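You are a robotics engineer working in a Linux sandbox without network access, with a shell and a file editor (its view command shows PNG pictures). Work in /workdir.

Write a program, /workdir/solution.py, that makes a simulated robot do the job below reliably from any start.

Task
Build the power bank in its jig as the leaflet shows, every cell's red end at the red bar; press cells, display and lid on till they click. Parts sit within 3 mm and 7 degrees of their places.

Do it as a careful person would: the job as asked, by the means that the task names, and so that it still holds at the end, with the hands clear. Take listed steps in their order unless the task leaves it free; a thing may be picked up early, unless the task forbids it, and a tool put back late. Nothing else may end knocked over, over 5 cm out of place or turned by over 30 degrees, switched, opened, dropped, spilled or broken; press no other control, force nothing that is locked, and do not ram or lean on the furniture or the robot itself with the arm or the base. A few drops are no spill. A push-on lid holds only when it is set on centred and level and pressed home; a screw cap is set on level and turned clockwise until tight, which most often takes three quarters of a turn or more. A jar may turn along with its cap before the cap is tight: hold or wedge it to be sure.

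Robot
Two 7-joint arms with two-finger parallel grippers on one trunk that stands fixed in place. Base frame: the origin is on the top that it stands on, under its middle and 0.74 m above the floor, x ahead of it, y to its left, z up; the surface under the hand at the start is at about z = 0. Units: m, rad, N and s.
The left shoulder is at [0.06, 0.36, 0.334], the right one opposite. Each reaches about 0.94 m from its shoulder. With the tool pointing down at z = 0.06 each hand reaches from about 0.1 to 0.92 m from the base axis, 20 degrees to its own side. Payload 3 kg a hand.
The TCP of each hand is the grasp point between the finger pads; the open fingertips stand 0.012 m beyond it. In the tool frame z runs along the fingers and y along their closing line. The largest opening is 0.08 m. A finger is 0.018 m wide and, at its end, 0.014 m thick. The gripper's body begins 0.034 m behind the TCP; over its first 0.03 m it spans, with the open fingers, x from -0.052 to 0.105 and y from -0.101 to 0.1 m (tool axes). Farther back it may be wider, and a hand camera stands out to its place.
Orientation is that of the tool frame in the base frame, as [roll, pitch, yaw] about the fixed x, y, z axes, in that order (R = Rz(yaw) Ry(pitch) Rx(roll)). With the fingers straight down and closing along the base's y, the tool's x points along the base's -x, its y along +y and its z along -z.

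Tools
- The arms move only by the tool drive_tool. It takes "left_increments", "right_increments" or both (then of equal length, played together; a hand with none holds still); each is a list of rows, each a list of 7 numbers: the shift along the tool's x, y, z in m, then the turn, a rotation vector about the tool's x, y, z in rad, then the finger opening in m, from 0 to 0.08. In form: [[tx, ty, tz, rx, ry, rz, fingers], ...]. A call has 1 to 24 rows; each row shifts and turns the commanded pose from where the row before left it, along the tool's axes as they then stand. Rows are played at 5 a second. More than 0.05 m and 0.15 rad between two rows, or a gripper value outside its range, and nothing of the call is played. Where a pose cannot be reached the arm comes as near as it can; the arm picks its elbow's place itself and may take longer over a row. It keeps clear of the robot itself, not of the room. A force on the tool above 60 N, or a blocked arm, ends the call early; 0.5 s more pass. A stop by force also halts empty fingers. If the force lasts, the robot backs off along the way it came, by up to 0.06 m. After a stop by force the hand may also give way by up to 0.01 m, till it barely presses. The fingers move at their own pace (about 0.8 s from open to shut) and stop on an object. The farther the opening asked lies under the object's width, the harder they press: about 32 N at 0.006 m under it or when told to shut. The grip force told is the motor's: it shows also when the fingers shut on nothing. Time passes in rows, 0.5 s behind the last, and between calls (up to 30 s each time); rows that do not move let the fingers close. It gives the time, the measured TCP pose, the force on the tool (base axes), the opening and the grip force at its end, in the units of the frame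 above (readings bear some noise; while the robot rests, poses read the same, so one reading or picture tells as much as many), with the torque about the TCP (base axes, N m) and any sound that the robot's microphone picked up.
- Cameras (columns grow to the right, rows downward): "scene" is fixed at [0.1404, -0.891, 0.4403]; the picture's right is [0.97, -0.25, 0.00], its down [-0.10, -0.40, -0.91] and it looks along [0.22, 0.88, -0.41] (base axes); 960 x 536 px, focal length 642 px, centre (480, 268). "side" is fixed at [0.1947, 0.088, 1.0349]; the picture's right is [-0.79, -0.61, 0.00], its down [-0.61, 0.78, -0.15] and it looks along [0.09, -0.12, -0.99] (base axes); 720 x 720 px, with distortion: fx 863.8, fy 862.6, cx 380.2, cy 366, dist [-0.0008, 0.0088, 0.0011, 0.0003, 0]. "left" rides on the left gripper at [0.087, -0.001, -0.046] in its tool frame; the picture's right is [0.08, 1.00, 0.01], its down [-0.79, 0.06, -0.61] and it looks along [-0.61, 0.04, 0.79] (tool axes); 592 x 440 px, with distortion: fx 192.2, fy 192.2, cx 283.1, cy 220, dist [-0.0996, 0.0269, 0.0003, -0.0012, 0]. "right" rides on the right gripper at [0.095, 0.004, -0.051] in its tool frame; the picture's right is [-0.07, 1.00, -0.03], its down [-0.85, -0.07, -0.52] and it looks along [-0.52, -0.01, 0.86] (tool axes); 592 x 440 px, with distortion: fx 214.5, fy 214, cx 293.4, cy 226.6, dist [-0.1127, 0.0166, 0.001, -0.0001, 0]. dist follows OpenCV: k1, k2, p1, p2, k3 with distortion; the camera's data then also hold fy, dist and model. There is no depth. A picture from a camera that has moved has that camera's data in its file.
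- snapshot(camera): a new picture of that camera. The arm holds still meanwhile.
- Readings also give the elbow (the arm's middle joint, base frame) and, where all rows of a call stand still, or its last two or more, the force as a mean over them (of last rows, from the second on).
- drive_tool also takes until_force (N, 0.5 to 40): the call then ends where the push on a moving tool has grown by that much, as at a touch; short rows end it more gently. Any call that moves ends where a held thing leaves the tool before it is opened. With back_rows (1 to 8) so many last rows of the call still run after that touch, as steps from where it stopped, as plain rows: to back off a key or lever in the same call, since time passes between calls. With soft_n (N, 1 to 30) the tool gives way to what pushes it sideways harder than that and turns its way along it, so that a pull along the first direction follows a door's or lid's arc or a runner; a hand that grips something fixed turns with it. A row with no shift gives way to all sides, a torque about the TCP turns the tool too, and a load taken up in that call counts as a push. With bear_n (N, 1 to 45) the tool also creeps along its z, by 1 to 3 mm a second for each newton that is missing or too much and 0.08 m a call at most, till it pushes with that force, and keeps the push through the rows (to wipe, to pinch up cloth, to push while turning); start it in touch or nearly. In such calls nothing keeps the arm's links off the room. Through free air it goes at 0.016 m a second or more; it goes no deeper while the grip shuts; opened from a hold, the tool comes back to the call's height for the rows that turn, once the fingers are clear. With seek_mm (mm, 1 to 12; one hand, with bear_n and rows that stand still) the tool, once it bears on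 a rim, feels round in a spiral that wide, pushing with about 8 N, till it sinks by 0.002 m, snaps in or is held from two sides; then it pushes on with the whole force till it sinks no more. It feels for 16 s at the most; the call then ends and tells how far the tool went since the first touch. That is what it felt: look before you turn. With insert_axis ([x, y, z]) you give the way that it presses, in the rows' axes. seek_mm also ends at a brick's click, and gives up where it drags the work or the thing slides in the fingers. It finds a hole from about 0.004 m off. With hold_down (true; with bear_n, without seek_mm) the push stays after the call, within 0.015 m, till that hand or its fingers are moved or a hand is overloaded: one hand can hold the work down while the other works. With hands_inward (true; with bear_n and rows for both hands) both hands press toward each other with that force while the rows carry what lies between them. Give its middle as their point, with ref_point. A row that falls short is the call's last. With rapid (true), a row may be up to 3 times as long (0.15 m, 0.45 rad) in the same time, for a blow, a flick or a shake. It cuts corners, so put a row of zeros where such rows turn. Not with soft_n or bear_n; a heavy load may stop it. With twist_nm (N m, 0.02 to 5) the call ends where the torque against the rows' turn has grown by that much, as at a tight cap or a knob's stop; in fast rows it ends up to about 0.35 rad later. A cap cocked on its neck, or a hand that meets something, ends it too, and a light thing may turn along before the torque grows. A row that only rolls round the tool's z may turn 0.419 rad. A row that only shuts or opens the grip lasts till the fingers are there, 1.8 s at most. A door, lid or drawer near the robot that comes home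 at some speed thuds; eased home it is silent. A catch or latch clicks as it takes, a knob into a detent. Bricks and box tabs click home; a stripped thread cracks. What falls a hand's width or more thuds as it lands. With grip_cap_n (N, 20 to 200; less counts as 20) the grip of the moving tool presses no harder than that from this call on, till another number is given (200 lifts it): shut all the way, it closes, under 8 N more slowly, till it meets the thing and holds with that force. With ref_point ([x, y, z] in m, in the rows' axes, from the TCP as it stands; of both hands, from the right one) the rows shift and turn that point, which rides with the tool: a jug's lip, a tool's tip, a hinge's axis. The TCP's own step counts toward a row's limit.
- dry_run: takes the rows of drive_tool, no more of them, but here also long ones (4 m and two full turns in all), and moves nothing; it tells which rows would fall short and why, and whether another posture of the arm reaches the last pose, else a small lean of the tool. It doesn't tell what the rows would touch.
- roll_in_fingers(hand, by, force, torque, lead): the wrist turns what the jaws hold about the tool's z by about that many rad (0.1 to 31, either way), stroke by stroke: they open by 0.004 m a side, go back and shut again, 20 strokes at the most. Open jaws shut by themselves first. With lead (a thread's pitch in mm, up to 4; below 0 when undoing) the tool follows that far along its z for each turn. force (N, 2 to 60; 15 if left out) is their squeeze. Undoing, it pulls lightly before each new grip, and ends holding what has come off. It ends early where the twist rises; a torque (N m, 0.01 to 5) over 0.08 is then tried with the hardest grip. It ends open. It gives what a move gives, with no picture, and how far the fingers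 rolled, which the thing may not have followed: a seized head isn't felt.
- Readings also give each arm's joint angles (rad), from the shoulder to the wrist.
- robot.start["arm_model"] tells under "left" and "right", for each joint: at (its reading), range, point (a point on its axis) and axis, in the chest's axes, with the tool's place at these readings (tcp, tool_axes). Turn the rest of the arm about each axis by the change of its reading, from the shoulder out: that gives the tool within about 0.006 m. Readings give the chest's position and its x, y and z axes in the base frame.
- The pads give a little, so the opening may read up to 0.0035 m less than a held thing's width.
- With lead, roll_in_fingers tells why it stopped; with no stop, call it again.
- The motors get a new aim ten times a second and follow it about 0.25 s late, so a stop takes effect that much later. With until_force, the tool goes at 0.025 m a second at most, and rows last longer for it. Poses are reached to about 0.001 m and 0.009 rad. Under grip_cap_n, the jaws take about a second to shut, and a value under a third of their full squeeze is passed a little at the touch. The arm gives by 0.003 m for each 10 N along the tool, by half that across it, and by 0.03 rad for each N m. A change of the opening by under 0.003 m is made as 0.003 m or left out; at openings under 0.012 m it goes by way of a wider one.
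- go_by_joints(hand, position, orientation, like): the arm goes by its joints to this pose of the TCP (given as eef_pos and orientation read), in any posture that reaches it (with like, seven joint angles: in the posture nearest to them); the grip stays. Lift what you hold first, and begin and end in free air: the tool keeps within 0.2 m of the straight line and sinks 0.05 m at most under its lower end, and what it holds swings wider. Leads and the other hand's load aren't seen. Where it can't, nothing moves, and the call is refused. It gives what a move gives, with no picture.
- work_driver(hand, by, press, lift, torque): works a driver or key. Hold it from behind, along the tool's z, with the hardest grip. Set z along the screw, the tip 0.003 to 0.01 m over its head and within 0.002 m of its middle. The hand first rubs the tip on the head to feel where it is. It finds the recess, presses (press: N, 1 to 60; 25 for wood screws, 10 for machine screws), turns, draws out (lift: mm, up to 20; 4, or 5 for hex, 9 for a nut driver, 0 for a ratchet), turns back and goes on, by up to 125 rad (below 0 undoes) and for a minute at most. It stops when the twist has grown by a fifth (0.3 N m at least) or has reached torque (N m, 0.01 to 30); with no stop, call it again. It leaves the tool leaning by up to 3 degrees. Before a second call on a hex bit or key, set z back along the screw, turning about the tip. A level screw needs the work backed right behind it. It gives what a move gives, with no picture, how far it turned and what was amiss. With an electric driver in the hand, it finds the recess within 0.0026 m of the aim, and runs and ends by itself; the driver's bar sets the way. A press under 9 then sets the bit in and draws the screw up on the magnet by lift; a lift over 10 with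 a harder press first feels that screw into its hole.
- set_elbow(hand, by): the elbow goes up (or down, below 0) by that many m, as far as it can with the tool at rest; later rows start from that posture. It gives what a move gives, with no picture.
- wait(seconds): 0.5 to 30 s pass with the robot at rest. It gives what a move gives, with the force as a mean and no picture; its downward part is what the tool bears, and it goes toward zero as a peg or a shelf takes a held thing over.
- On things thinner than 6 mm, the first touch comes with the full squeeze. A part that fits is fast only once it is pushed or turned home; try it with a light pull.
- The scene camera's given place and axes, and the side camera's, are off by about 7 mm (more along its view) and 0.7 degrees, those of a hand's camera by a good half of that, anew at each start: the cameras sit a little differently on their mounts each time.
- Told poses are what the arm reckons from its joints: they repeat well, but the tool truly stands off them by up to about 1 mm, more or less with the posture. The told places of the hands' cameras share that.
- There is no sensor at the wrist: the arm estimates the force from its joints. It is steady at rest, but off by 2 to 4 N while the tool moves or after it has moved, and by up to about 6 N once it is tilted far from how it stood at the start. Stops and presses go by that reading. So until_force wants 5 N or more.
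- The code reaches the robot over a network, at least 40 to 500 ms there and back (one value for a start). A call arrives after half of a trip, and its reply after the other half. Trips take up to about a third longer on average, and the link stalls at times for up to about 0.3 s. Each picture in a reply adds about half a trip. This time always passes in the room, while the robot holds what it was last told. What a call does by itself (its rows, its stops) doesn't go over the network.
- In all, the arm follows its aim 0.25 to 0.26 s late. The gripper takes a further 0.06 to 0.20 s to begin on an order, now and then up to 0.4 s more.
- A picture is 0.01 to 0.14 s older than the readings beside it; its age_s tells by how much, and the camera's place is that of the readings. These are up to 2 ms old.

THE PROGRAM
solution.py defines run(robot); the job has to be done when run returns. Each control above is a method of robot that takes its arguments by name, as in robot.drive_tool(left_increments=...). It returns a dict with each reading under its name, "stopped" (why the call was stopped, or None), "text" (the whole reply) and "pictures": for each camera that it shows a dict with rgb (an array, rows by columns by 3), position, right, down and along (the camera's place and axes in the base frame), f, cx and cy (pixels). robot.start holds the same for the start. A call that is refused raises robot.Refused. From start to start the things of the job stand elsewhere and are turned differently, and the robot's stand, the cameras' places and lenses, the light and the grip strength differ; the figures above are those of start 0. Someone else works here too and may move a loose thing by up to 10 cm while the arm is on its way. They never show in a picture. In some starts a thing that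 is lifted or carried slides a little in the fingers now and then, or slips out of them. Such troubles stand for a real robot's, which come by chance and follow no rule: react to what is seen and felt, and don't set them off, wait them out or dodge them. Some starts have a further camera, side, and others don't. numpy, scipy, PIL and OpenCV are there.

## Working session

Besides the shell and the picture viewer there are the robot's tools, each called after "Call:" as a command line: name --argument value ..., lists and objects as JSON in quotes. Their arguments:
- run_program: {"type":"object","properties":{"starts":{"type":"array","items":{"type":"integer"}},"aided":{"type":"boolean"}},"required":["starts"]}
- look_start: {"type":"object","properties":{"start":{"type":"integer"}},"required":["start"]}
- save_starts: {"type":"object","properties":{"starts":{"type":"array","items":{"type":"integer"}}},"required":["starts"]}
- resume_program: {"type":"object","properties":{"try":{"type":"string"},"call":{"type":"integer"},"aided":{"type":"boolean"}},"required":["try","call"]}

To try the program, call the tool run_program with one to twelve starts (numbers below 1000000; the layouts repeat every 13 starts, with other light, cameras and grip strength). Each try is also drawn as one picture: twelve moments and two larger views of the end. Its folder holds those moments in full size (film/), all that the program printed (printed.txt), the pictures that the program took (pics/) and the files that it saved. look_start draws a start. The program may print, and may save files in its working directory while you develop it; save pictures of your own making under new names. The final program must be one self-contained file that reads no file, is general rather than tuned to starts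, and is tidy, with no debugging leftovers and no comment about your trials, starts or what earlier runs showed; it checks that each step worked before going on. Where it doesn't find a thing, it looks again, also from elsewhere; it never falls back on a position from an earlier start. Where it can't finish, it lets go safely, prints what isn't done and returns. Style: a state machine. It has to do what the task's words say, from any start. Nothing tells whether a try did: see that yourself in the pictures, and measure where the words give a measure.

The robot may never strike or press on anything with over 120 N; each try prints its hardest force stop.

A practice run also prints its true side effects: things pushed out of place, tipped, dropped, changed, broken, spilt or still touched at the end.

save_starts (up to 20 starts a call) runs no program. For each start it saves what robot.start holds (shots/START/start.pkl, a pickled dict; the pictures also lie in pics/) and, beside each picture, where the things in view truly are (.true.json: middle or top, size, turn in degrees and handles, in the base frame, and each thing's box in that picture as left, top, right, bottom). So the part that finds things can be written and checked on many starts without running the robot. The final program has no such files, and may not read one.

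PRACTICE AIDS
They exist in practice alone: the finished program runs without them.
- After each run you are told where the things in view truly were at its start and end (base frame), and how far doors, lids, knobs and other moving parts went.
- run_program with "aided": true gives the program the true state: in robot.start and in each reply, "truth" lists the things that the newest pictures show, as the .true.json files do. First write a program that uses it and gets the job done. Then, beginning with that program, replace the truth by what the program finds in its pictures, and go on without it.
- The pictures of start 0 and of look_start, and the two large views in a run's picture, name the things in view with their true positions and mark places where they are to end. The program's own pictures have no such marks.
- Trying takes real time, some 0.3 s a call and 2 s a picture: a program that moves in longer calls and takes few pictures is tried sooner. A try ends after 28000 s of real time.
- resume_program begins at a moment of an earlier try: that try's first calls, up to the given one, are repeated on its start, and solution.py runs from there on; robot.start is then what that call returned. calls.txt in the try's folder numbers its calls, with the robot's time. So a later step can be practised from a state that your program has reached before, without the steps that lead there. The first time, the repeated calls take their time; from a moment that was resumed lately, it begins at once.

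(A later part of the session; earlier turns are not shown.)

View /workdir/v/a.png

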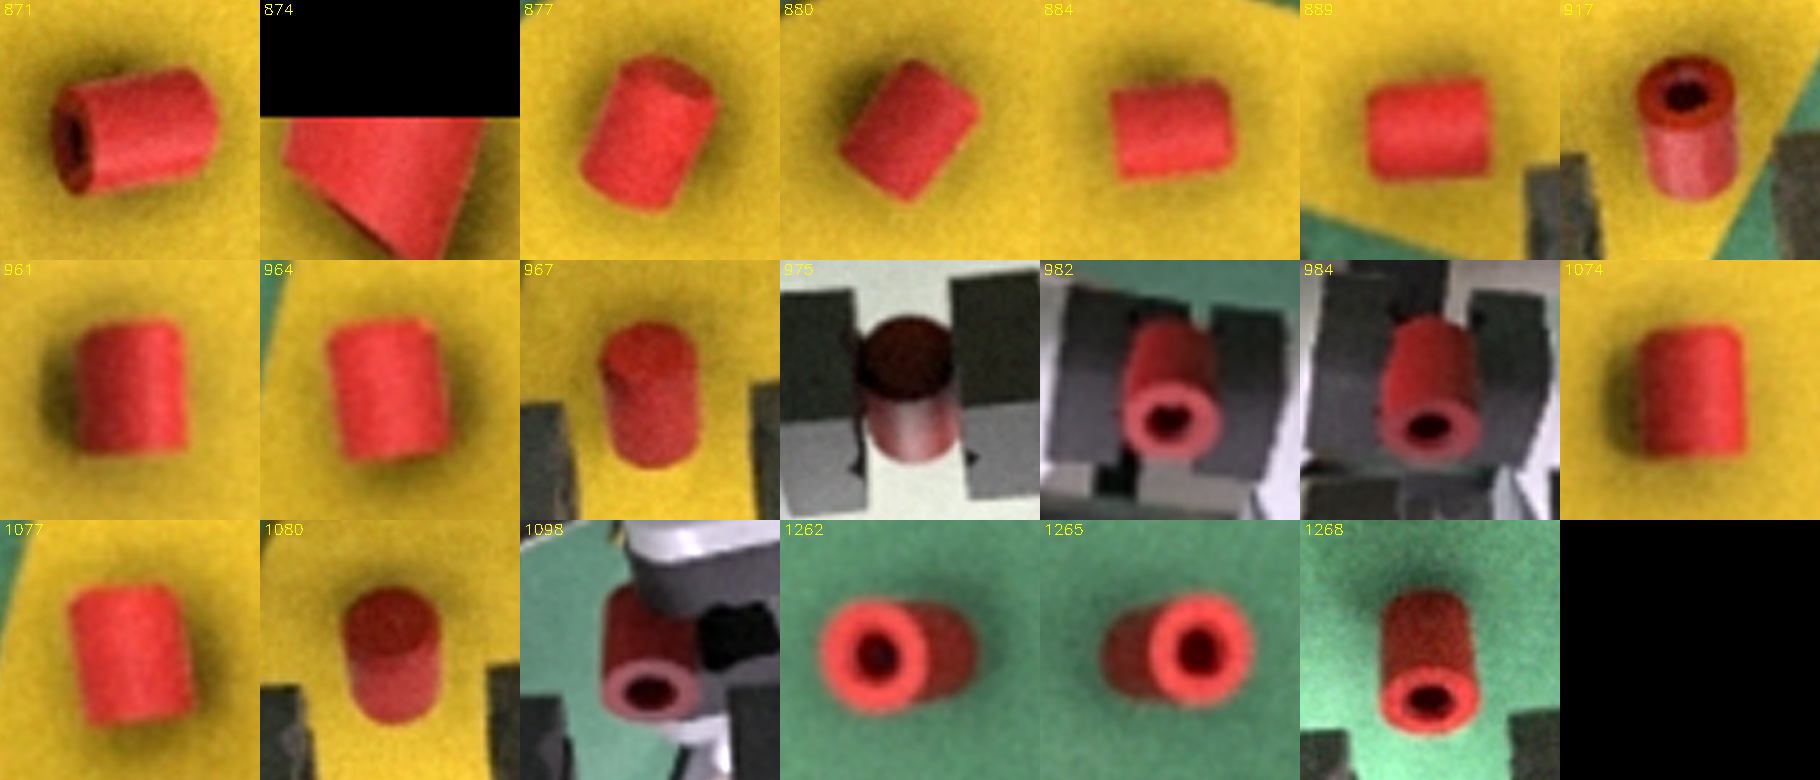

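```bash
cd /workdir && cat src/d_find.py
```

```text
# ---------------------------------------------------------------------------------- finding things

PLAN_LOW, PLAN_HIGH, GRAIN = (10, -700), (760, 700), 1.6
SURE = 0.45     # the agreement at which a thing counts as seen


def ramp(value, start, end):
    return np.clip((value - start) / (end - start), 0, 1)


def colour_maps(rgb):
    """How well each pixel passes for each colour, from 0 to 1. TOP is the bench top's colour."""
    hue, strength, light = cv2.split(cv2.cvtColor(np.maximum(rgb, 0).astype(np.float32), cv2.COLOR_RGB2HSV))

    def hued(start, end, soft):
        return ramp(np.abs((hue - (start + end) / 2 + 180) % 360 - 180), (end - start) / 2 + soft, (end - start) / 2)

    return {WHITE: ramp(strength, 0.32, 0.2) * ramp(light, 65, 100),
            BLACK: ramp(light, 115, 30),
            RED: hued(-15, 26, 8) * ramp(strength, 0.4, 0.55) * ramp(light, 40, 60),
            BLUE: hued(198, 235, 10) * ramp(strength, 0.3, 0.45),
            YELLOW: hued(35, 58, 6) * ramp(strength, 0.45, 0.65),
            WOOD: hued(12, 50, 10) * ramp(strength, 0.15, 0.25) * ramp(strength, 0.6, 0.5),
            TOP: hued(115, 185, 10) * ramp(strength, 0.12, 0.22) * ramp(light, 30, 50)}


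class Plan:
    """The bench from straight above, put together from pictures, as a map for each colour."""

    def __init__(self, views, level):
        self.views, self.level = views, level
        eyes = np.array([view.eye for view in views])
        reaches = 1.6 * (eyes[:, 2:] - level)
        self.low = np.maximum((eyes[:, :2] - reaches).min(0), PLAN_LOW)
        self.size = np.int32((np.minimum((eyes[:, :2] + reaches).max(0), PLAN_HIGH) - self.low) / GRAIN)
        total, green, weight = (np.zeros((*self.size, *depth), np.float32) for depth in ((3,), (), ()))
        for view, reach in zip(views, reaches):
            low, high = self.index(view.eye[:2] - reach), self.index(view.eye[:2] + reach)
            for row in range(low[0], high[0], 64):
                strip = np.s_[row:min(row + 64, high[0] + 1), low[1]:high[1] + 1]
                places = self.places(np.dstack(np.mgrid[strip]))
                pixels, seen = view.project(places)
                steep = (seen & ~view.covered(places)) * unit(view.eye - places)[..., 2] ** 16
                colours = view.colours(pixels) * steep[..., None]
                total[strip] += colours
                green[strip] += colours @ view.rig.green
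                weight[strip] += steep
        rgb = total / np.maximum(weight, 1e-30)[..., None]
        self.maps = colour_maps(rgb)
        self.maps[GREEN] = self.maps[TOP] * np.sqrt(ramp(green / (total[..., 1] + 1e-30), 0.03, 0.4))
        light = rgb.max(-1)
        around = cv2.morphologyEx(light, cv2.MORPH_CLOSE, np.ones((15, 15)))
        self.maps[BLACK] = ramp(light / (around + 1), 0.85, 0.6) * (weight > 0)

    def index(self, at):
        cell = np.rint((at - self.low) / GRAIN).astype(np.int32)
        return tuple(np.clip(cell[..., k], 0, self.size[k] - 1) for k in range(2))

    def places(self, cells):
        return np.insert(self.low + GRAIN * cells, 2, self.level, axis=-1)

    def bare_spots(self, stride):
        return self.places(stride * np.argwhere(self.maps[TOP][::stride, ::stride] > 0.5))

    def matches(self, pattern, scale, yaws, least=0.35):
        """Places and turns, best first, where the maps look like a pattern."""
        colour, _, points = pattern[0]
        centre = points.mean(0)
        size = np.abs(points - centre).max(0)
        stride = 3 if size.max() > 80 else 2 if size.max() > 20 else 1
        near = cv2.blur(self.maps[colour], (2 * int(size.prod() ** 0.5 / GRAIN) + 1,) * 2)[::stride, ::stride] > 0.15
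        cells, steps = stride * np.argwhere(near), np.array([self.size[1], 1])
        spots, starts, best, turn = self.places(cells), cells @ steps, np.zeros(len(cells)), np.zeros(len(cells))
        for yaw in yaws:
            axes, score = scale / GRAIN * pose(turn=yaw * Z)[:2, :2], np.zeros(len(cells))
            for colour, weight, points in pattern:
                offsets = np.rint((points - centre) @ axes.T).astype(int) @ steps
                score += weight * self.maps[colour].take(offsets[:, None] + starts, mode="clip").mean(0)
            turn[score > best], best = yaw, np.maximum(score, best)
        while len(best) and best.max() > least:
            i = best.argmax()
            at = pose(spots[i], turn[i] * Z)
            yield carry(at, np.r_[-scale * centre, 0]), turn[i], best[i]
            best[(np.abs((spots - spots[i]) @ at[:3, :2]) < np.maximum(9, 0.6 * size)).all(1)] = -1

    def erase(self, corners, colours=range(TOP)):
        outline = cv2.convexHull(np.rint((corners[:, :2] - self.low) / GRAIN).astype(np.int32)[:, ::-1].copy())
        for colour in colours:
            cv2.fillConvexPoly(self.maps[colour], outline, 0)


def area(x, y, at=(0, 0)):
    """Points that fill a rectangle of these half sizes."""
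    spans = [np.linspace(-half, half, int(np.clip(half / 2 + 1.6, 1, 9))) for half in (x, y)]
    return np.array(list(itertools.product(*spans))) + at


def border(x, y, beyond=0):
    """Points along the sides of a rectangle of these half sizes, or so far beyond them."""
    return np.array([point for side in (1, -1) for s in np.linspace(-0.9, 0.9, 5)
                     for point in ((side * (x + beyond), s * y), (s * x, side * (y + beyond)))])


def circle(radius):
    turns = np.arange(12) * np.pi / 6
    return radius * np.c_[np.cos(turns), np.sin(turns)]


def patch_of(colour, x, y, inset):
    inner = max(x - inset, 0), max(y - inset, 0)
    return [(colour, 1, border(*inner)), (colour, -1, border(*inner, 2 * inset))]


def turns(stop, step):
    return np.radians(np.arange(0, stop, step))


# What each thing looks like in a plan, as (colour, weight, points), and the turns that are tried.
PATTERNS = {
    "leaflet": ([(WHITE, 0.6, area(195, 0, (0, 7))), (WHITE, -0.6, area(195, 0, (0, -9)))]
                + [(WHITE, weight, area(0, 15, (side * x, 30))) for side in (1, -1)
                   for weight, x in ((0.2, 203), (-0.2, 240))], turns(80, 2) - np.radians(130)),
    "jig": (patch_of(WOOD, *JIG_PLATE[:2], 6)
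            + [(BLACK, 0.25, area(4, 1, (x, y))) for x in (-86, 86) for y in (-41.5, 41.5)], turns(180, 3)),
    "lid": (patch_of(BLUE, *LID[:2], 6) + [(BLUE, -0.4, area(30, 0))], turns(180, 4)),
    "shell": (patch_of(WHITE, *SHELL[:2], 5), turns(180, 4)),
    "board": ([(BLUE, 0.7, area(8, 20, (-9, 2))), (WHITE, 0.3, area(3, 10, (12, -9))), (BLUE, -1, border(25, 31))],
              turns(360, 8)),
    "strap": (patch_of(RED, *STRAP[:2], 4), turns(180, 4)),
    "cell": ([(RED, 0.5, area(5, 1, (0, 27))), (RED, -0.4, border(10, 5, 5) + (0, 27)), (TOP, 0.15, area(4, 22, (0, -6))),
              (GREEN, 0.45, area(4, 22, (0, -6))), (GREEN, -0.4, border(13, 37))], turns(360, 5)),
    "red bar": (patch_of(RED, *BAR[:2], 5), turns(180, 2)),
    "black bar": (patch_of(BLACK, *BAR[:2], 5), turns(180, 2)),
    "port plate": (patch_of(BLACK, *PLATE[:2], 5) + [(TOP, -0.4, area(0, PLATE[1] - 5))], turns(180, 4)),
    "display": ([(BLACK, 0.3, area(3, 8)), (WHITE, -0.5, area(3, 8)), (WHITE, 0.7, border(6.6, 12.5)),
                 (WHITE, -0.7, border(6.6, 12.5, 5))], turns(180, 9)),
    "reflector": ([(WHITE, 1, circle(4)), (WHITE, -1, circle(11)), (BLUE, -0.3, circle(11))], turns(1, 1)),
    "button": ([(RED, 1, circle(2.5)), (RED, -1, circle(9)), (WHITE, -0.3, circle(9))], turns(1, 1)),
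}
TWO_WAYS = ("jig", "lid", "shell", "red bar", "black bar", "port plate")    # a plan doesn't tell their ends apart
HALF_TURN = pose(turn=np.pi * Z)


def likeness(thing, views, others=()):
    """From -1 to 1: how well the colours at the thing's marks bear out which way round it is."""
    marks, votes = thing.shape.marks, []
    points = thing.place(marks[:, :3])
    for view in views if len(marks) else ():
        pixels, shows = view.project(points)
        shows &= (dot(marks[:, 3:6], unit(thing.local(view.eye) - marks[:, :3])) > 0.3) & ~view.behind_gripper(points)
        for other in thing.besides(others) if shows.any() else ():
            shows &= ~other.hides(points, view.eye, 0.3)
        maps = colour_maps(view.colours(pixels[None]))
        votes += [marks[i, 7] * (2 * maps[marks[i, 6]][0, i] - 1) for i in np.flatnonzero(shows)]
    return sum(votes) / (len(votes) + 1)


def nearest_views(views, at, count=8):
    showing = [view for view in views if view.project(at)[1] and not view.behind_gripper(at[None])[0]]
    return sorted(showing, key=lambda view: np.linalg.norm(view.eye - at))[:count]


def levelled(thing):
    """The thing's pose without a turn that doesn't show or a tilt that is too slight to be real."""
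    axes = thing.pose[:3, :3]
    if thing.kind == "cell":
        across = unit(np.cross(axes[:, 1], Z))
        axes = np.c_[across, axes[:, 1], np.cross(across, axes[:, 1])]
    elif thing.kind in ("button", "reflector") and abs(axes[2, 2]) < 0.85:
        across = unit(np.cross(axes[:, 2], Z))
        axes = np.c_[np.cross(across, axes[:, 2]), across, axes[:, 2]]
    up = axes[2].copy()
    size, top = thing.shape.size, np.abs(up).argmax()
    up[(np.abs(up) * np.hypot(size, size[top]) < 3.6) & (np.arange(3) != top)] = 0
    axes = pose(turn=turn_between(axes @ up, Z))[:3, :3] @ axes
    return pose(thing.middle, Rotation.from_matrix(axes).as_rotvec()) @ pose(-thing.scale * thing.shape.middle)


def best_fit(guesses, views, others=(), tilt=0.1):
    """Fits rough guesses of one thing to the pictures. Returns the best one and its agreement."""
    rated = []
    for thing in guesses:
        near = nearest_views(views, thing.middle)
        if near:
            reaches = (8, 5, 3, 1.5, 1.5) if thing.radius > 90 else (3, 2, 1.5, 1.5)
            if thing.radius <= 90:
                slide(thing, near[:6], lattice((6, 4), (6, 4), (6, 3), (0, 0), (0, 0), (0, 0)), others)
            fit(thing, near, stiffness((6, 6, 6), (tilt, tilt, 0.1)), others=others, reaches=reaches)
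            share = agreement(thing, near, others)[0]
            rated.append((share + 0.5 * likeness(thing, views, others), share, thing))
    _, share, thing = max(rated, key=lambda entry: entry[0], default=(0, 0, guesses[0]))
    return thing, share


def sightings(kind, plan, scales, level, others=(), tries=6):
    """The things of a kind that the plan suggests, each with its agreement, best first."""
    pattern, yaws = PATTERNS[kind]
    found = []
    for at, yaw, score in itertools.islice(plan.matches(pattern, np.mean(scales), yaws), tries):
        ways = (np.eye(4), HALF_TURN) if kind in TWO_WAYS else (np.eye(4),)
        guesses = [Thing(kind, pose((*at[:2], level - SHAPES[kind].low[2]), yaw * Z) @ way, scale)
                   for scale in scales for way in ways]
        thing, share = best_fit(guesses, plan.views, others, tilt=0.005 if kind == "jig" else 0.15)
        found.append((share + score, thing, share))
    apart = []
    for _, thing, share in sorted(found, key=lambda entry: -entry[0]):
        if all(np.linalg.norm(thing.middle - other.middle) > 12 for other, _ in apart):
            apart.append((thing, share))
    return apart


# Quarter turns from upright to the other ways in which a part can lie or lean, as far as their outlines differ.
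FALLS = {"red bar": (X, -X, X / 3, -X / 3), "black bar": (X, -X, X / 3, -X / 3), "port plate": (Y, Y / 3, -Y / 3),
         "display": (2 * X, X, Y), "reflector": (X,), "button": (X,), "strap": (Y / 5,), "cell": (X / 4, -X / 4)}


def pattern_of(thing):
    """What a thing that lies at the origin looks like in a plan, and the turns to try."""
    point, _, out, colour = thing.shape.seen_from(thing.local(1e4 * Z))
    point, out = thing.place(point)[:, :2], unit(out @ thing.pose[:2, :3].T)
    return ([(own, sign * np.mean(colour == own), (point + by * out)[colour == own][::1 + len(point) // 35])
             for own in np.unique(colour) for sign, by in ((1, -1.5), (-1, 4))], turns(360, min(280 / thing.radius, 20)))


def evidence(thing, views, others=()):
    """The length of edge that the thing explains in a picture, beyond what chance would."""
    share, count = agreement(thing, views, others)
    return (share - 0.35 + 0.3 * min(likeness(thing, views, others), 0)) * count * thing.shape.usual_spacing / max(len(views), 1)


def right_way_round(thing, views, others=(), tilt=1e-4):
    """Of the thing and its half turns, which have the same outline, the one that explains the most."""
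    ways = [thing] + [thing.turned(np.pi * axis) for axis in ((X, Y, Z) if thing.fallen else (Z,))]
    for way in ways:
        fit(way, views, stiffness((2, 2, 2), (tilt, tilt, 0.1)), others=others, reaches=(2, 1.5, 1.5))
    return max(ways, key=lambda way: evidence(way, views, others) * (1.03 if way is thing else 1))


def guesses_at(last, plans, within, count=4):
    """Rough places of a lost part on each of its faces, by plans at several heights."""
    yield last
    for fall in (0 * X, *FALLS.get(last.kind, ())):
        rest = pose(turn=fall * np.pi / 2) @ pose(-last.scale * last.shape.middle)
        model = Thing(last.kind, rest, last.scale, FALLEN_SHAPES.get(last.kind))
        pattern, yaws = pattern_of(model) if np.abs(fall).max() > 0.5 else PATTERNS[last.kind]
        matches = [match for plan in plans for match in itertools.islice(plan.matches(pattern, last.scale, yaws, 0.15), 60)]
        taken = []
        for at, yaw, _ in sorted(matches, key=lambda match: -match[2]):
            apart = all(np.linalg.norm((at - old) * (1, 1, 0.4)) > 10 for old in taken)
            if apart and len(taken) < count and np.linalg.norm((at - last.middle)[:2]) < within:
                taken.append(at)
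                for way in (0, np.pi):
                    placed = pose(at - model.corners()[:, 2].max() / 2 * Z, (yaw + way) * Z) @ rest
                    for shape in {model.shape, model.shape if fall.any() else SHAPES[last.kind]}:
                        yield Thing(last.kind, placed, last.scale, shape)


def strays(last, plans, within, others=()):
    """Where and how a lost part may lie now. A bar that shows only its back is taken to have kept its heading."""
    for guess, tilt in itertools.product(guesses_at(last, plans, within), (1e-4, 0.2)):
        thing, views = guess.at(guess.pose), nearest_views(plans[0].views, guess.middle, 5)
        if tilt > 0.1:
            shake(thing, views, others)
        else:
            slide(thing, views, lattice((4.5, 3), (4.5, 3), (8, 4), (0, 0), (0, 0), (2 / thing.radius, 1)), others)
        fit(thing, views, stiffness((4, 4, 4), (tilt, tilt, 0.2)), others=others, reaches=(3, 2, 1.5))
        if len(views) > 1 and agreement(thing, views, others)[0] > 0.3:
            slide_lengthwise(thing, views, others)
            if "bar" in last.kind and thing.pose[:3, 0] @ last.pose[:3, 0] < 0:
                thing = thing.turned(np.pi * (Z if thing.pose[2, 2] > 0.7 else Y))
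            yield right_way_round(thing, views, others, tilt)
```

```bash
cd /workdir && sed -n '1,300p' src/c_vision.py
```

```text
# ----------------------------------------------------------------------- cameras and edge fitting

MOUNT_DOUBT = np.r_[6.0, 6.0, 9.0, 0.015, 0.015, 0.015, np.full(7, 0.0007)]  # shift, turn, joint zeros
READING_DOUBT = np.r_[np.full(3, 0.06), np.full(3, 0.0002)]
EDGE_DOUBT = 0.6    # px
GAMMA = 1.6         # blur spreads light evenly, not pixel values
FAINT = 0.07        # weakest contrast that counts as an edge


def finger_boxes(gap):
    """Boxes that fill the two fingers, in tool axes."""
    pieces = ((9, 0, 15.2, -6.5, 12), (9, 6, 20, -14, -6.5), (9, 11, 26, -24, -14), (11, 11, 26.5, -36, -24))
    return np.array([np.sort([(-x, side * (gap / 2 + near), top), (x, side * (gap / 2 + far), end)], axis=0)
                     for x, near, far, top, end in pieces for side in (1, -1)])


PALM_BOX = np.array([[(-30.0, -104, -110), (30, 104, -32)]])


def crossed(points, eye, boxes):
    """Which of the lines of sight from the points to the eye pass through one of the boxes."""
    way = eye - points
    way = np.where(np.abs(way) < 1e-6, 1e-6, way)[:, None]
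    a, b = (boxes[:, 0] - points[:, None]) / way, (boxes[:, 1] - points[:, None]) / way
    enters, leaves = np.minimum(a, b).max(-1), np.maximum(a, b).min(-1)
    return ((enters < leaves) & (leaves > 0) & (enters < 1)).any(1)


class Rig:
    """An arm's joints and hand camera, with the measured errors of the camera's mount and the joints' zeros."""

    def __init__(self, model, chest):
        self.model, self.chest = model, chest
        self.camera = np.eye(4)     # in tool axes
        self.error = np.zeros(13)
        self.balance = np.ones(3, np.float32)
        self.green = np.zeros(3, np.float32)    # weights that tell how much greener than the bench top a colour is

    def chain(self, joints):
        """The joints' axes, points on them, and the pose of the last link."""
        T, axes, points = self.chest, [], []
        for axis, point, turn in zip(self.model["axis"], self.model["point"], np.subtract(joints, self.model["at"])):
            axis, point = unit(np.array(axis)), 1000 * np.array(point)
            axes.append(T[:3, :3] @ axis)
            points.append(carry(T, point))
            T = T @ pose(point, axis * turn) @ pose(-point)
        return np.array(axes), np.array(points), T

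    def joint_effect(self, joints, at):
        """How a pose at this place shifts and turns with each joint."""
        axes, points, _ = self.chain(joints)
        return np.c_[np.cross(axes, at - points), axes].T

    def true_pose(self, told, joints):
        return nudged(told, self.joint_effect(joints, told[:3, 3]) @ self.error[6:])


class View:
    """A picture from a hand camera."""

    def __init__(self, picture, rig, joints, gap):
        self.rig, self.joints, self.gap = rig, joints, gap
        self.rgb = cv2.GaussianBlur(np.ascontiguousarray(picture["rgb"], np.uint8), (5, 5), 0.6)
        self.focus = np.array([picture["f"], picture.get("fy", picture["f"])])
        self.centre = np.array([picture["cx"], picture["cy"]]) - 0.5
        self.lens = np.array(picture.get("dist", np.zeros(5)), float)
        self.size = np.array(self.rgb.shape[1::-1])
        axes = Rotation.from_matrix(np.c_[picture["right"], picture["down"], picture["along"]])
        self.told = pose(1000 * np.array(picture["position"]), axes.as_rotvec())
        self.effect = np.c_[np.kron(np.eye(2), self.told[:3, :3]), rig.joint_effect(joints, self.told[:3, 3])]
        self.correct()

    def correct(self):
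        self.pose = nudged(self.told, self.effect @ self.rig.error)
        self.eye = self.pose[:3, 3]
        self.tool = self.rig.true_pose(self.told @ inverse(self.rig.camera), self.joints)

    def project(self, points):
        """Pixels of the points, and which of them lie in the picture."""
        local = (points - self.eye) @ self.pose[:3, :3]
        x, y = np.clip(np.moveaxis(local[..., :2] / np.maximum(local[..., 2:], 1), -1, 0), -4, 4)
        k1, k2, p1, p2, k3 = self.lens
        r = x * x + y * y
        bulge = 1 + r * (k1 + r * (k2 + r * k3))
        pixels = np.stack([x * bulge + 2 * p1 * x * y + p2 * (r + 2 * x * x),
                           y * bulge + 2 * p2 * x * y + p1 * (r + 2 * y * y)], -1) * self.focus + self.centre
        unfolded = (r < 4) & (1 + r * (3 * k1 + r * (5 * k2 + r * 7 * k3)) > 0.3)
        return pixels, (local[..., 2] > 20) & unfolded & ((pixels > 4) & (pixels < self.size - 5)).all(-1)

    def rays(self, pixels):
        """Lines of sight through the pixels, in the camera's axes."""
        matrix = np.array([[self.focus[0], 0, self.centre[0]], [0, self.focus[1], self.centre[1]], [0, 0, 1]])
        flat = cv2.undistortPointsIter(np.array(pixels, float).reshape(-1, 1, 2), matrix, self.lens,
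                                       None, None, (3, 40, 1e-6)).reshape(-1, 2)
        return unit(np.c_[flat, np.ones(len(flat))])

    def colours(self, pixels):
        seen = cv2.remap(self.rgb, pixels.astype(np.float32), None, cv2.INTER_CUBIC, borderMode=cv2.BORDER_REPLICATE)
        return seen * self.rig.balance

    def behind_gripper(self, points, margin=1.5):
        to_tool = inverse(self.tool)
        boxes = np.r_[finger_boxes(self.gap), PALM_BOX] + margin * np.array([[-1], [1]])
        return crossed(carry(to_tool, points), carry(to_tool, self.eye), boxes)

    def covered(self, grid):
        """The same for a fine grid of places."""
        coarse = grid[::4, ::4]
        hidden = self.behind_gripper(coarse.reshape(-1, 3), 4).reshape(coarse.shape[:2])
        return np.kron(hidden, np.ones((4, 4), bool))[:grid.shape[0], :grid.shape[1]]


class Thing:
    def __init__(self, kind, at, scale, shape=None, identity=None):
        self.kind, self.pose, self.scale = kind, at, scale
        self.shape = shape or SHAPES[kind]
        self.identity = identity or object()    # shared by the same thing at other poses

    def place(self, points):
        return carry(self.pose, self.scale * np.asarray(points, float))

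    def local(self, points):
        return carry(inverse(self.pose), points) / self.scale

    @property
    def middle(self):
        return self.place(self.shape.middle)

    @property
    def upright(self):
        return self.pose[2, 2] > 0.85

    @property
    def fallen(self):
        return self.shape in FALLEN_SHAPES.values()

    @property
    def radius(self):
        return self.scale * np.linalg.norm(self.shape.size) / 2

    def corners(self, margin=0):
        return self.place(np.where(CORNERS, self.shape.high + margin, self.shape.low - margin))

    def at(self, other_pose):
        return Thing(self.kind, other_pose, self.scale, self.shape, self.identity)

    def besides(self, things):
        return [thing for thing in things if thing.identity is not self.identity]

    def turned(self, turn):
        """The thing turned about its middle, in its own axes."""
        middle = self.scale * self.shape.middle
        return self.at(self.pose @ pose(middle, turn) @ pose(-middle))

    def distances(self, points):
        """How far each point lies outside the thing; below 0 inside it."""
        low, high = self.shape.solids.transpose(1, 2, 0)[..., None]
        local = np.ascontiguousarray(self.local(points).T)[:, None]
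        beyond = np.maximum(low - local, local - high, order="C")
        return self.scale * (np.sqrt((np.maximum(beyond, 0) ** 2).sum(0)) + np.minimum(beyond.max(0), 0)).min(0)

    def hides(self, points, eye, margin):
        return crossed(self.local(points), self.local(eye), self.shape.solids + margin * np.array([[-1], [1]]))


def tints(rgb, rig):
    """How white, black, red, blue, green and yellow the colours are."""
    r, g, b = np.moveaxis(rgb, -1, 0)
    darkest, lightest = np.minimum(np.minimum(r, g), b), np.maximum(np.maximum(r, g), b)
    return np.stack([darkest, -lightest, r - 1.25 * g, 1.5 * (b - g), rgb @ rig.green, r - b])


@functools.lru_cache(48)
def tinted(view, colour, blur):
    image = tints(view.rgb * view.rig.balance, view.rig)[colour].astype(np.int16)
    return cv2.GaussianBlur(image, (0, 0), blur) if blur else image


def edges_in_view(thing, view, others):
    """The thing's edge points that nothing hides, their colours, their pixels and the way out across each."""
    point, tangent, out, colour = thing.shape.seen_from(thing.local(view.eye))
    placed = thing.place(point)
    pixel, shows = view.project(placed)
    across = unit(view.project(thing.place(point + 0.1 * tangent))[0] - pixel)[:, ::-1] * (1, -1)
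    across *= np.where(dot(across, view.project(thing.place(point + 0.1 * out))[0] - pixel) < 0, -1, 1)[:, None]
    if shows.any():
        shows &= ~view.behind_gripper(placed) & ~thing.hides(placed, view.eye, -0.35)
        for other in thing.besides(others):
            if np.linalg.norm(other.middle - thing.middle) < other.radius + thing.radius + 60:
                shows &= ~other.hides(placed, view.eye, 0.3)
    return point[shows], colour[shows], pixel[shows], across[shows]


class Edges:
    """A thing's edge points as a picture shows them, each looked for within reach px of where it should be."""

    def __init__(self, thing, view, reach, others=()):
        self.thing, self.view = thing, view
        self.point, self.colour, pixel, across = edges_in_view(thing, view, others)
        self.count, self.contrast, self.plane = len(pixel), np.zeros(0), np.zeros((0, 3))
        if self.count:
            along = across[:, ::-1] * (-1, 1)
            offset = self.search(pixel, along, across, reach + 2 * thing.shape.glints)
            pixel = pixel + (offset - thing.shape.glints * np.median(offset).clip(-1.5, 3))[:, None] * across
            plane = np.cross(view.rays(pixel), view.rays(pixel + along))
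            self.plane = plane / (dot(plane, view.rays(pixel + across)) + 1e-12)[:, None]

    def search(self, pixel, along, across, reach):
        """Offsets of the edges: the face's colour picks each one, and the step in colour there pins it down."""
        offsets = np.arange(-round(2 * reach) - 6, round(2 * reach) + 7) / 2
        line = pixel[:, None] + offsets[:, None] * across[:, None]
        rgb = sum(self.view.colours(line + aside * along[:, None]) for aside in (-0.7, 0, 0.7)) / 3
        each = np.arange(self.count)
        tint = tints(rgb, self.view.rig)[self.colour, each]
        drop = (tint[:, :-6] + tint[:, 1:-5] - tint[:, 5:-1] - tint[:, 6:])[:, 3:-3] / 2
        best = np.argmax(drop * np.exp(-0.5 * (offsets[6:-6] / reach) ** 2), 1) + 6
        inside, outside = rgb[each, best - 3], rgb[each, best + 3]
        self.contrast = drop[each, best - 6] / (np.maximum(inside, outside).max(-1) + 25)
        rgb = np.maximum(rgb, 0) ** GAMMA
        change = rgb[each, best - 3] - rgb[each, best + 3]
        change = change + 2 * change.mean(-1, keepdims=True)
        slope = np.pad(dot(rgb[:, :-2] - rgb[:, 2:], change[:, None]), ((0, 0), (1, 1)))
        best = best + np.argmax(slope[each[:, None], best[:, None] + np.arange(-2, 3)], 1) - 2
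        before, peak, after = (slope[each, best + k] for k in (-1, 0, 1))
        self.contrast[(before > peak) | (after > peak)] = 0
        return offsets[best] + np.clip(0.25 * (after - before) / np.maximum(2 * peak - before - after, 1e-6), -0.5, 0.5)

    def errors(self):
        """For each point: how many px it lies off its edge, how that grows with its place, and the place."""
        placed = self.thing.place(self.point)
        sight = placed - self.view.eye
        distance = np.linalg.norm(sight, axis=1, keepdims=True)
        gradient = self.plane @ self.view.pose[:3, :3].T / distance
        return dot(gradient, sight), gradient, placed

    def weights(self, error, tolerance):
        trust = np.clip((self.contrast - FAINT / 2) / (3 * FAINT), 0, 1)
        return trust / (1 + (error / tolerance) ** 2) ** 2 / EDGE_DOUBT ** 2

    def agree(self, tolerance=0.8):
        return (np.abs(self.errors()[0]) < tolerance) & (self.contrast > FAINT)


def sensitivity(gradient, placed, pivot):
    return np.c_[gradient, np.cross(placed - pivot, gradient)]


def stiffness(shift, turn, axes=np.eye(3)):
    """How firmly a pose is believed, from the doubt in its shifts along and turns about the given axes."""
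    frame = np.kron(np.eye(2), axes)
    return frame @ np.diag(1 / np.r_[shift, turn] ** 2.0) @ frame.T


def agreement(thing, views, others=()):
    """The share of the thing's visible edge points that the pictures bear out, and how many there are."""
    found = [agrees for view in views for agrees in Edges(thing, view, 2, others).agree()]
    return sum(found) / (len(found) + 2), len(found)


def slide(thing, views, steps, others=(), blur=0):
    """Nudges the thing by that one of the steps at which its edges show best. Coarse steps want blurred pictures."""
    total = np.zeros(len(steps))
    for view in views:
        found = edges_in_view(thing, view, others)
        point, colour, pixel, across = (column[::1 + len(column) // 70 if blur else 1] for column in found)
        placed = thing.place(point)
        moves = [np.broadcast_to(way, placed.shape) for way in (X, Y, Z)]
        moves += [np.cross(way, placed - thing.pose[:3, 3]) for way in (X, Y, Z)]
        effect = np.stack([view.project(placed + 0.01 * move)[0] - pixel for move in moves], 1) / 0.01
        at = np.float32(pixel[:, None]) + np.float32(steps) @ np.float32(effect)
        for own in np.unique(colour):
            inside, outside = (cv2.remap(tinted(view, own, blur), at[colour == own] + np.float32(side * across[colour == own, None]),
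                                         None, cv2.INTER_LINEAR, borderMode=cv2.BORDER_REPLICATE) for side in (-1, 1 + 1.5 * blur))
            total += np.tanh((inside - outside) / np.float32(40)).sum(0)
    thing.pose = nudged(thing.pose, steps[np.argmax(total - 1e-3 * np.abs(steps).sum(1))])


def shake(thing, views, others=()):
    """Brings a thing from a rough guess, which may be tilted wrongly too, near to its edges."""
    dice, size = np.random.default_rng(0), thing.shape.size
    levers = np.maximum(np.sqrt(size @ size - size ** 2) / 2, 25)
    for spread, blur in ((7, 2), (5, 2), (3.5, 2), (2.5, 1), (1.5, 1), (1, 1)):
        jolts = spread * dice.normal(size=(1200, 6)) * np.linspace(0, 1.2, 1200)[:, None] ** 0.3
        turn = jolts[:, 3:] / levers @ thing.pose[:3, :3].T
        shift = jolts[:, :3] * (0.6, 0.6, 1) + np.cross(turn, thing.pose[:3, 3] - thing.middle)
        slide(thing, views, np.c_[shift, turn], others, blur)


def slide_lengthwise(thing, views, others=()):
    """Long edges and the shell's bays fit at many places along a thing; it lies where the fewest of them overhang."""
    size = thing.shape.size
    steps = np.outer(sorted(range(-10, 11), key=abs), size == size.max()) * thing.scale * PITCH / 8
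    for _ in range(3 if size.max() > 55 else 0):
        shares, counts = np.transpose([agreement(thing.at(thing.pose @ pose(step)), views, others) for step in steps])
        best = np.argmax((shares - 0.2 - 0.025 * steps.any(1)) * counts)
        thing.pose = thing.pose @ pose(steps[best])
        if best < len(steps) - 6:
            break
```

```bash
cd /workdir && sed -n '45,150p' src/b_shapes.py; sed -n '295,396p' src/b_shapes.py
```

```text
LID_HOLE = (55.5, -16.0, 6.3)

WHITE, BLACK, RED, BLUE, GREEN, YELLOW, WOOD, TOP = range(8)


def rounded(radius, count=3):
    """Half sizes of so many rectangles that fill a circle."""
    angles = (np.arange(count) + 0.5) * np.pi / 2 / count
    return radius * np.c_[np.sin(angles), np.cos(angles)]


class Shape:
    """Boxes that fill a part, and points on the edges by which it is seen.

    An edge point has the normal of its face, the way out of the face and the face's colour.
    A rim point shows only where the edge is part of the outline.
    A mark is a point that has, or has not, a colour that tells which way round the part is.
    """

    def __init__(self, spacing, glints=False):
        self.spacing = self.usual_spacing = spacing
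        self.glints = glints    # how large a glinting part looks depends on the light
        self.edges, self.flanks, self.marks, self.solids = [], [], [], []

    def solid(self, a, b):
        self.solids.append((np.minimum(a, b), np.maximum(a, b)))

    def post(self, radius, height, count=3):
        for x, y in rounded(radius, count):
            self.solid((-x, -y, 0), (x, y, height))

    def spread(self, a, b):
        a, b = np.array(a, float), np.array(b, float)
        count = max(1, round(np.linalg.norm(b - a) / self.spacing))
        return a + np.outer((np.arange(count) + 0.7) / (count + 0.4), b - a)

    def line(self, a, b, normal, out, colour, rim=False):
        self.edges += [np.r_[p, normal, out, colour, rim] for p in self.spread(a, b)]

    def patch(self, a, b, colour, normal=Z, rim=False):
        middle, half = np.add(a, b) / 2, np.abs(np.subtract(b, a)) / 2
        for out in (X, -X, Y, -Y, Z, -Z):
            if out @ normal == 0:
                along = np.cross(normal, out) * half
                self.line(middle + out * half - along, middle + out * half + along, normal, out, colour, rim)

    def box(self, a, b, colour):
        self.solid(a, b)
        middle, half = np.add(a, b) / 2, np.abs(np.subtract(b, a)) / 2
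        for normal in (X, -X, Y, -Y, Z, -Z):
            centre, span = middle + normal * half, half * (normal == 0)
            self.patch(centre - span, centre + span, colour, normal, rim=True)

    def spokes(self, radius, axis):
        turns = np.linspace(0, 2 * np.pi, max(12, 4 * round(1.6 * radius / self.spacing)), endpoint=False)
        return np.outer(np.cos(turns), X) + np.outer(np.sin(turns), np.cross(axis, X))

    def disc(self, centre, radius, colour, normal=Z, rim=False, hole=False):
        for spoke in self.spokes(radius, normal):
            self.edges.append(np.r_[centre + radius * spoke, normal, -spoke if hole else spoke, colour, rim])

    def girdle(self, centre, radius, out, colour, rim=False):
        for spoke in self.spokes(radius, out):
            self.edges.append(np.r_[centre + radius * spoke, spoke, out, colour, rim])

    def flank(self, a, b, radius, colour):
        self.flanks += [np.r_[p, unit(np.subtract(b, a)), radius, colour] for p in self.spread(a, b)]

    def mark(self, a, b, normal, colour, has=1):
        self.marks += [np.r_[p, normal, colour, has] for p in self.spread(a, b)]

    def done(self):
        self.marks = np.array(self.marks).reshape(-1, 8)
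        self.edges = np.array(self.edges).reshape(-1, 11)
        self.flanks = np.array(self.flanks).reshape(-1, 8)
        self.solids = np.array(self.solids, float)
        self.low, self.high = self.solids[:, 0].min(0), self.solids[:, 1].max(0)
        self.middle, self.size = (self.low + self.high) / 2, self.high - self.low
        return self

    def seen_from(self, eye):
        """Points, tangents, ways out and colours of the edges that face an eye."""
        point, normal, out = self.edges[:, :3], self.edges[:, 3:6], self.edges[:, 6:9]
        colour, rim = self.edges[:, 9], self.edges[:, 10] > 0
        sight = unit(eye - point)
        shows = np.where(rim, (dot(normal, sight) > 0) & (dot(out, sight) <= 0), dot(normal, sight) > 0.3)
        found = [(point[shows], np.cross(normal, out)[shows], (out + normal * rim[:, None])[shows], colour[shows])]
        centre, axis, radius = self.flanks[:, :3], self.flanks[:, 3:6], self.flanks[:, 6:7]
        toward = eye - centre - dot(eye - centre, axis)[:, None] * axis
        lean = np.minimum(radius / np.linalg.norm(toward, axis=1, keepdims=True), 1)
        for side in (1, -1):
            spoke = unit(toward) * lean + side * np.cross(axis, unit(toward)) * np.sqrt(1 - lean ** 2)
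            found.append((centre + radius * spoke, axis, spoke, self.flanks[:, 7]))
        point, tangent, out, colour = (np.concatenate(part) for part in zip(*found))
        return point, tangent, out, colour.astype(int)


def leaflet_shape():
    """The origin is the middle of the sheet's lower edge, and y runs up the sheet."""
    s = Shape(8.0)
    x, y, _ = LEAFLET
    s.solid((-x, 0, -4), (x, y, 0))
    s.solid((-0.6 * x, 0, -150), (0.6 * x, y, 0))
    s.patch((-x, 0, 0), (x, y, 0), WHITE)
    return s.done()

    s.box((-STRAP[0], -STRAP[1], 0), STRAP, RED)
    for side in (1, -1):
        s.disc(np.array([side * STRAP_HOLE[0], 0, STRAP[2]]), STRAP_HOLE[1], RED, hole=True)
    return s.done()


def button_shape():
    s = Shape(1.2)
    radius, height, bevel, socket = BUTTON
    s.post(radius, height)
    s.disc(0 * Z, socket, RED, -Z, hole=True)
    s.flank(0.5 * Z, (height - 0.5) * Z, radius, RED)
    for centre, out, rim in (((height - bevel / 2) * Z, Z, radius - bevel / 2), (0 * Z, -Z, radius)):
        s.disc(centre, rim, RED, out, rim=True)
        s.girdle(centre, rim, out, RED, rim=True)
    return s.done()


def reflector_shape():
    s = Shape(1.0, glints=True)
    radius, height, lens = REFLECTOR
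    s.post(radius, height)
    s.disc(height * Z, lens, WHITE)
    return s.done()


def display_shape():
    s = Shape(1.2, glints=True)
    x, y, height, screen_x, screen_y = DISPLAY
    s.solid((-x, -y, 0), (x, y, height))
    s.patch((-screen_x, -screen_y, height), (screen_x, screen_y, height), BLACK)
    for side in (1, -1):
        s.mark((side * (x - 0.6), -y + 2, height), (side * (x - 0.6), y - 2, height), Z, WHITE)
    return s.done()


def lid_shape():
    s = Shape(3.0)
    x, y, top = LID
    s.box((-x, -y, 0), (x, y, top), BLUE)
    s.solid((HANDLE[0], -HANDLE[2], top), (HANDLE[1], HANDLE[2], HANDLE[4]))
    s.patch((HANDLE[0], -HANDLE[2], HANDLE[4]), (HANDLE[1], HANDLE[2], HANDLE[4]), BLACK, rim=True)
    s.spacing = 1.5
    middle, half = np.array(LID_WINDOW[:2]), np.array(LID_WINDOW[2:])
    s.patch(np.r_[middle - half, top], np.r_[middle + half, top], BLACK)
    s.disc(np.r_[LID_LENS[:2], top], LID_LENS[2], WHITE)
    s.disc(np.r_[LID_HOLE[:2], top], LID_HOLE[2], BLUE, rim=True, hole=True)
    return s.done()


def fallen_bar_shape(colour, back):
    s = Shape(3.0)
    s.box((-BAR[0], -BAR[1], 0), BAR, colour)
    face = -back * BAR[1]
    s.patch((-CONTACTS[0], face, CONTACTS[1]), (CONTACTS[0], face, CONTACTS[2]), WHITE, -back * Y)
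    for at in (np.arange(6) - 2.5) * PITCH:
        for side in (1, -1):
            s.line((at + side * PAD[0], face, PAD[1]), (at + side * PAD[0], face, PAD[2]), -back * Y, side * X, YELLOW)
    s.marks = list(bar_shape(colour, back).marks)
    return s.done()


def fallen_plate_shape():
    s = Shape(2.0)
    s.box((-PLATE[0], -PLATE[1], 0), PLATE, BLACK)
    for face, at in itertools.product((1, -1), SOCKET[2:4]):
        s.patch((face * PLATE[0], at - PORT[0], PORT[1]), (face * PLATE[0], at + PORT[0], PORT[2]), WHITE, face * X)
    s.marks = list(plate_shape().marks)
    return s.done()


def fallen_reflector_shape():
    """Its sides mirror what is round them, so it looks slimmer than it is."""
    s = Shape(1.0)
    radius, height, lens = REFLECTOR
    s.post(0.85 * radius, height)
    s.disc(height * Z, lens, WHITE)
    s.flank(Z, (height - 1) * Z, 0.85 * radius, WHITE)
    s.girdle(0 * Z, radius, -Z, WHITE)
    s.girdle(height * Z, radius, Z, WHITE, rim=True)
    return s.done()


def fallen_display_shape():
    s = Shape(1.2)
    x, y, height, screen_x, screen_y = DISPLAY
    s.box((-x, -y, 0), (x, y, height), WHITE)
    s.patch((-screen_x, -screen_y, height), (screen_x, screen_y, height), BLACK)
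    s.mark((0, -8, height), (0, 8, height), Z, WHITE, has=-1)
    s.mark((0, -8, 0), (0, 8, 0), -Z, WHITE)
    return s.done()


SHAPES = {"leaflet": leaflet_shape(), "trunk": trunk_shape(), "foot": foot_shape(),
          "neighbours": neighbours_shape(), "jig": jig_shape(), "shell": shell_shape(),
          "red bar": bar_shape(RED, 1), "black bar": bar_shape(BLACK, -1),
          "board": board_shape(), "port plate": plate_shape(), "cell": cell_shape(), "strap": strap_shape(),
          "button": button_shape(), "reflector": reflector_shape(), "display": display_shape(), "lid": lid_shape()}
# The parts that can fall over, with the edges that show from any side.
FALLEN_SHAPES = {"red bar": fallen_bar_shape(RED, 1), "black bar": fallen_bar_shape(BLACK, -1),
                 "port plate": fallen_plate_shape(), "button": button_shape(),
                 "reflector": fallen_reflector_shape(), "display": fallen_display_shape()}
```

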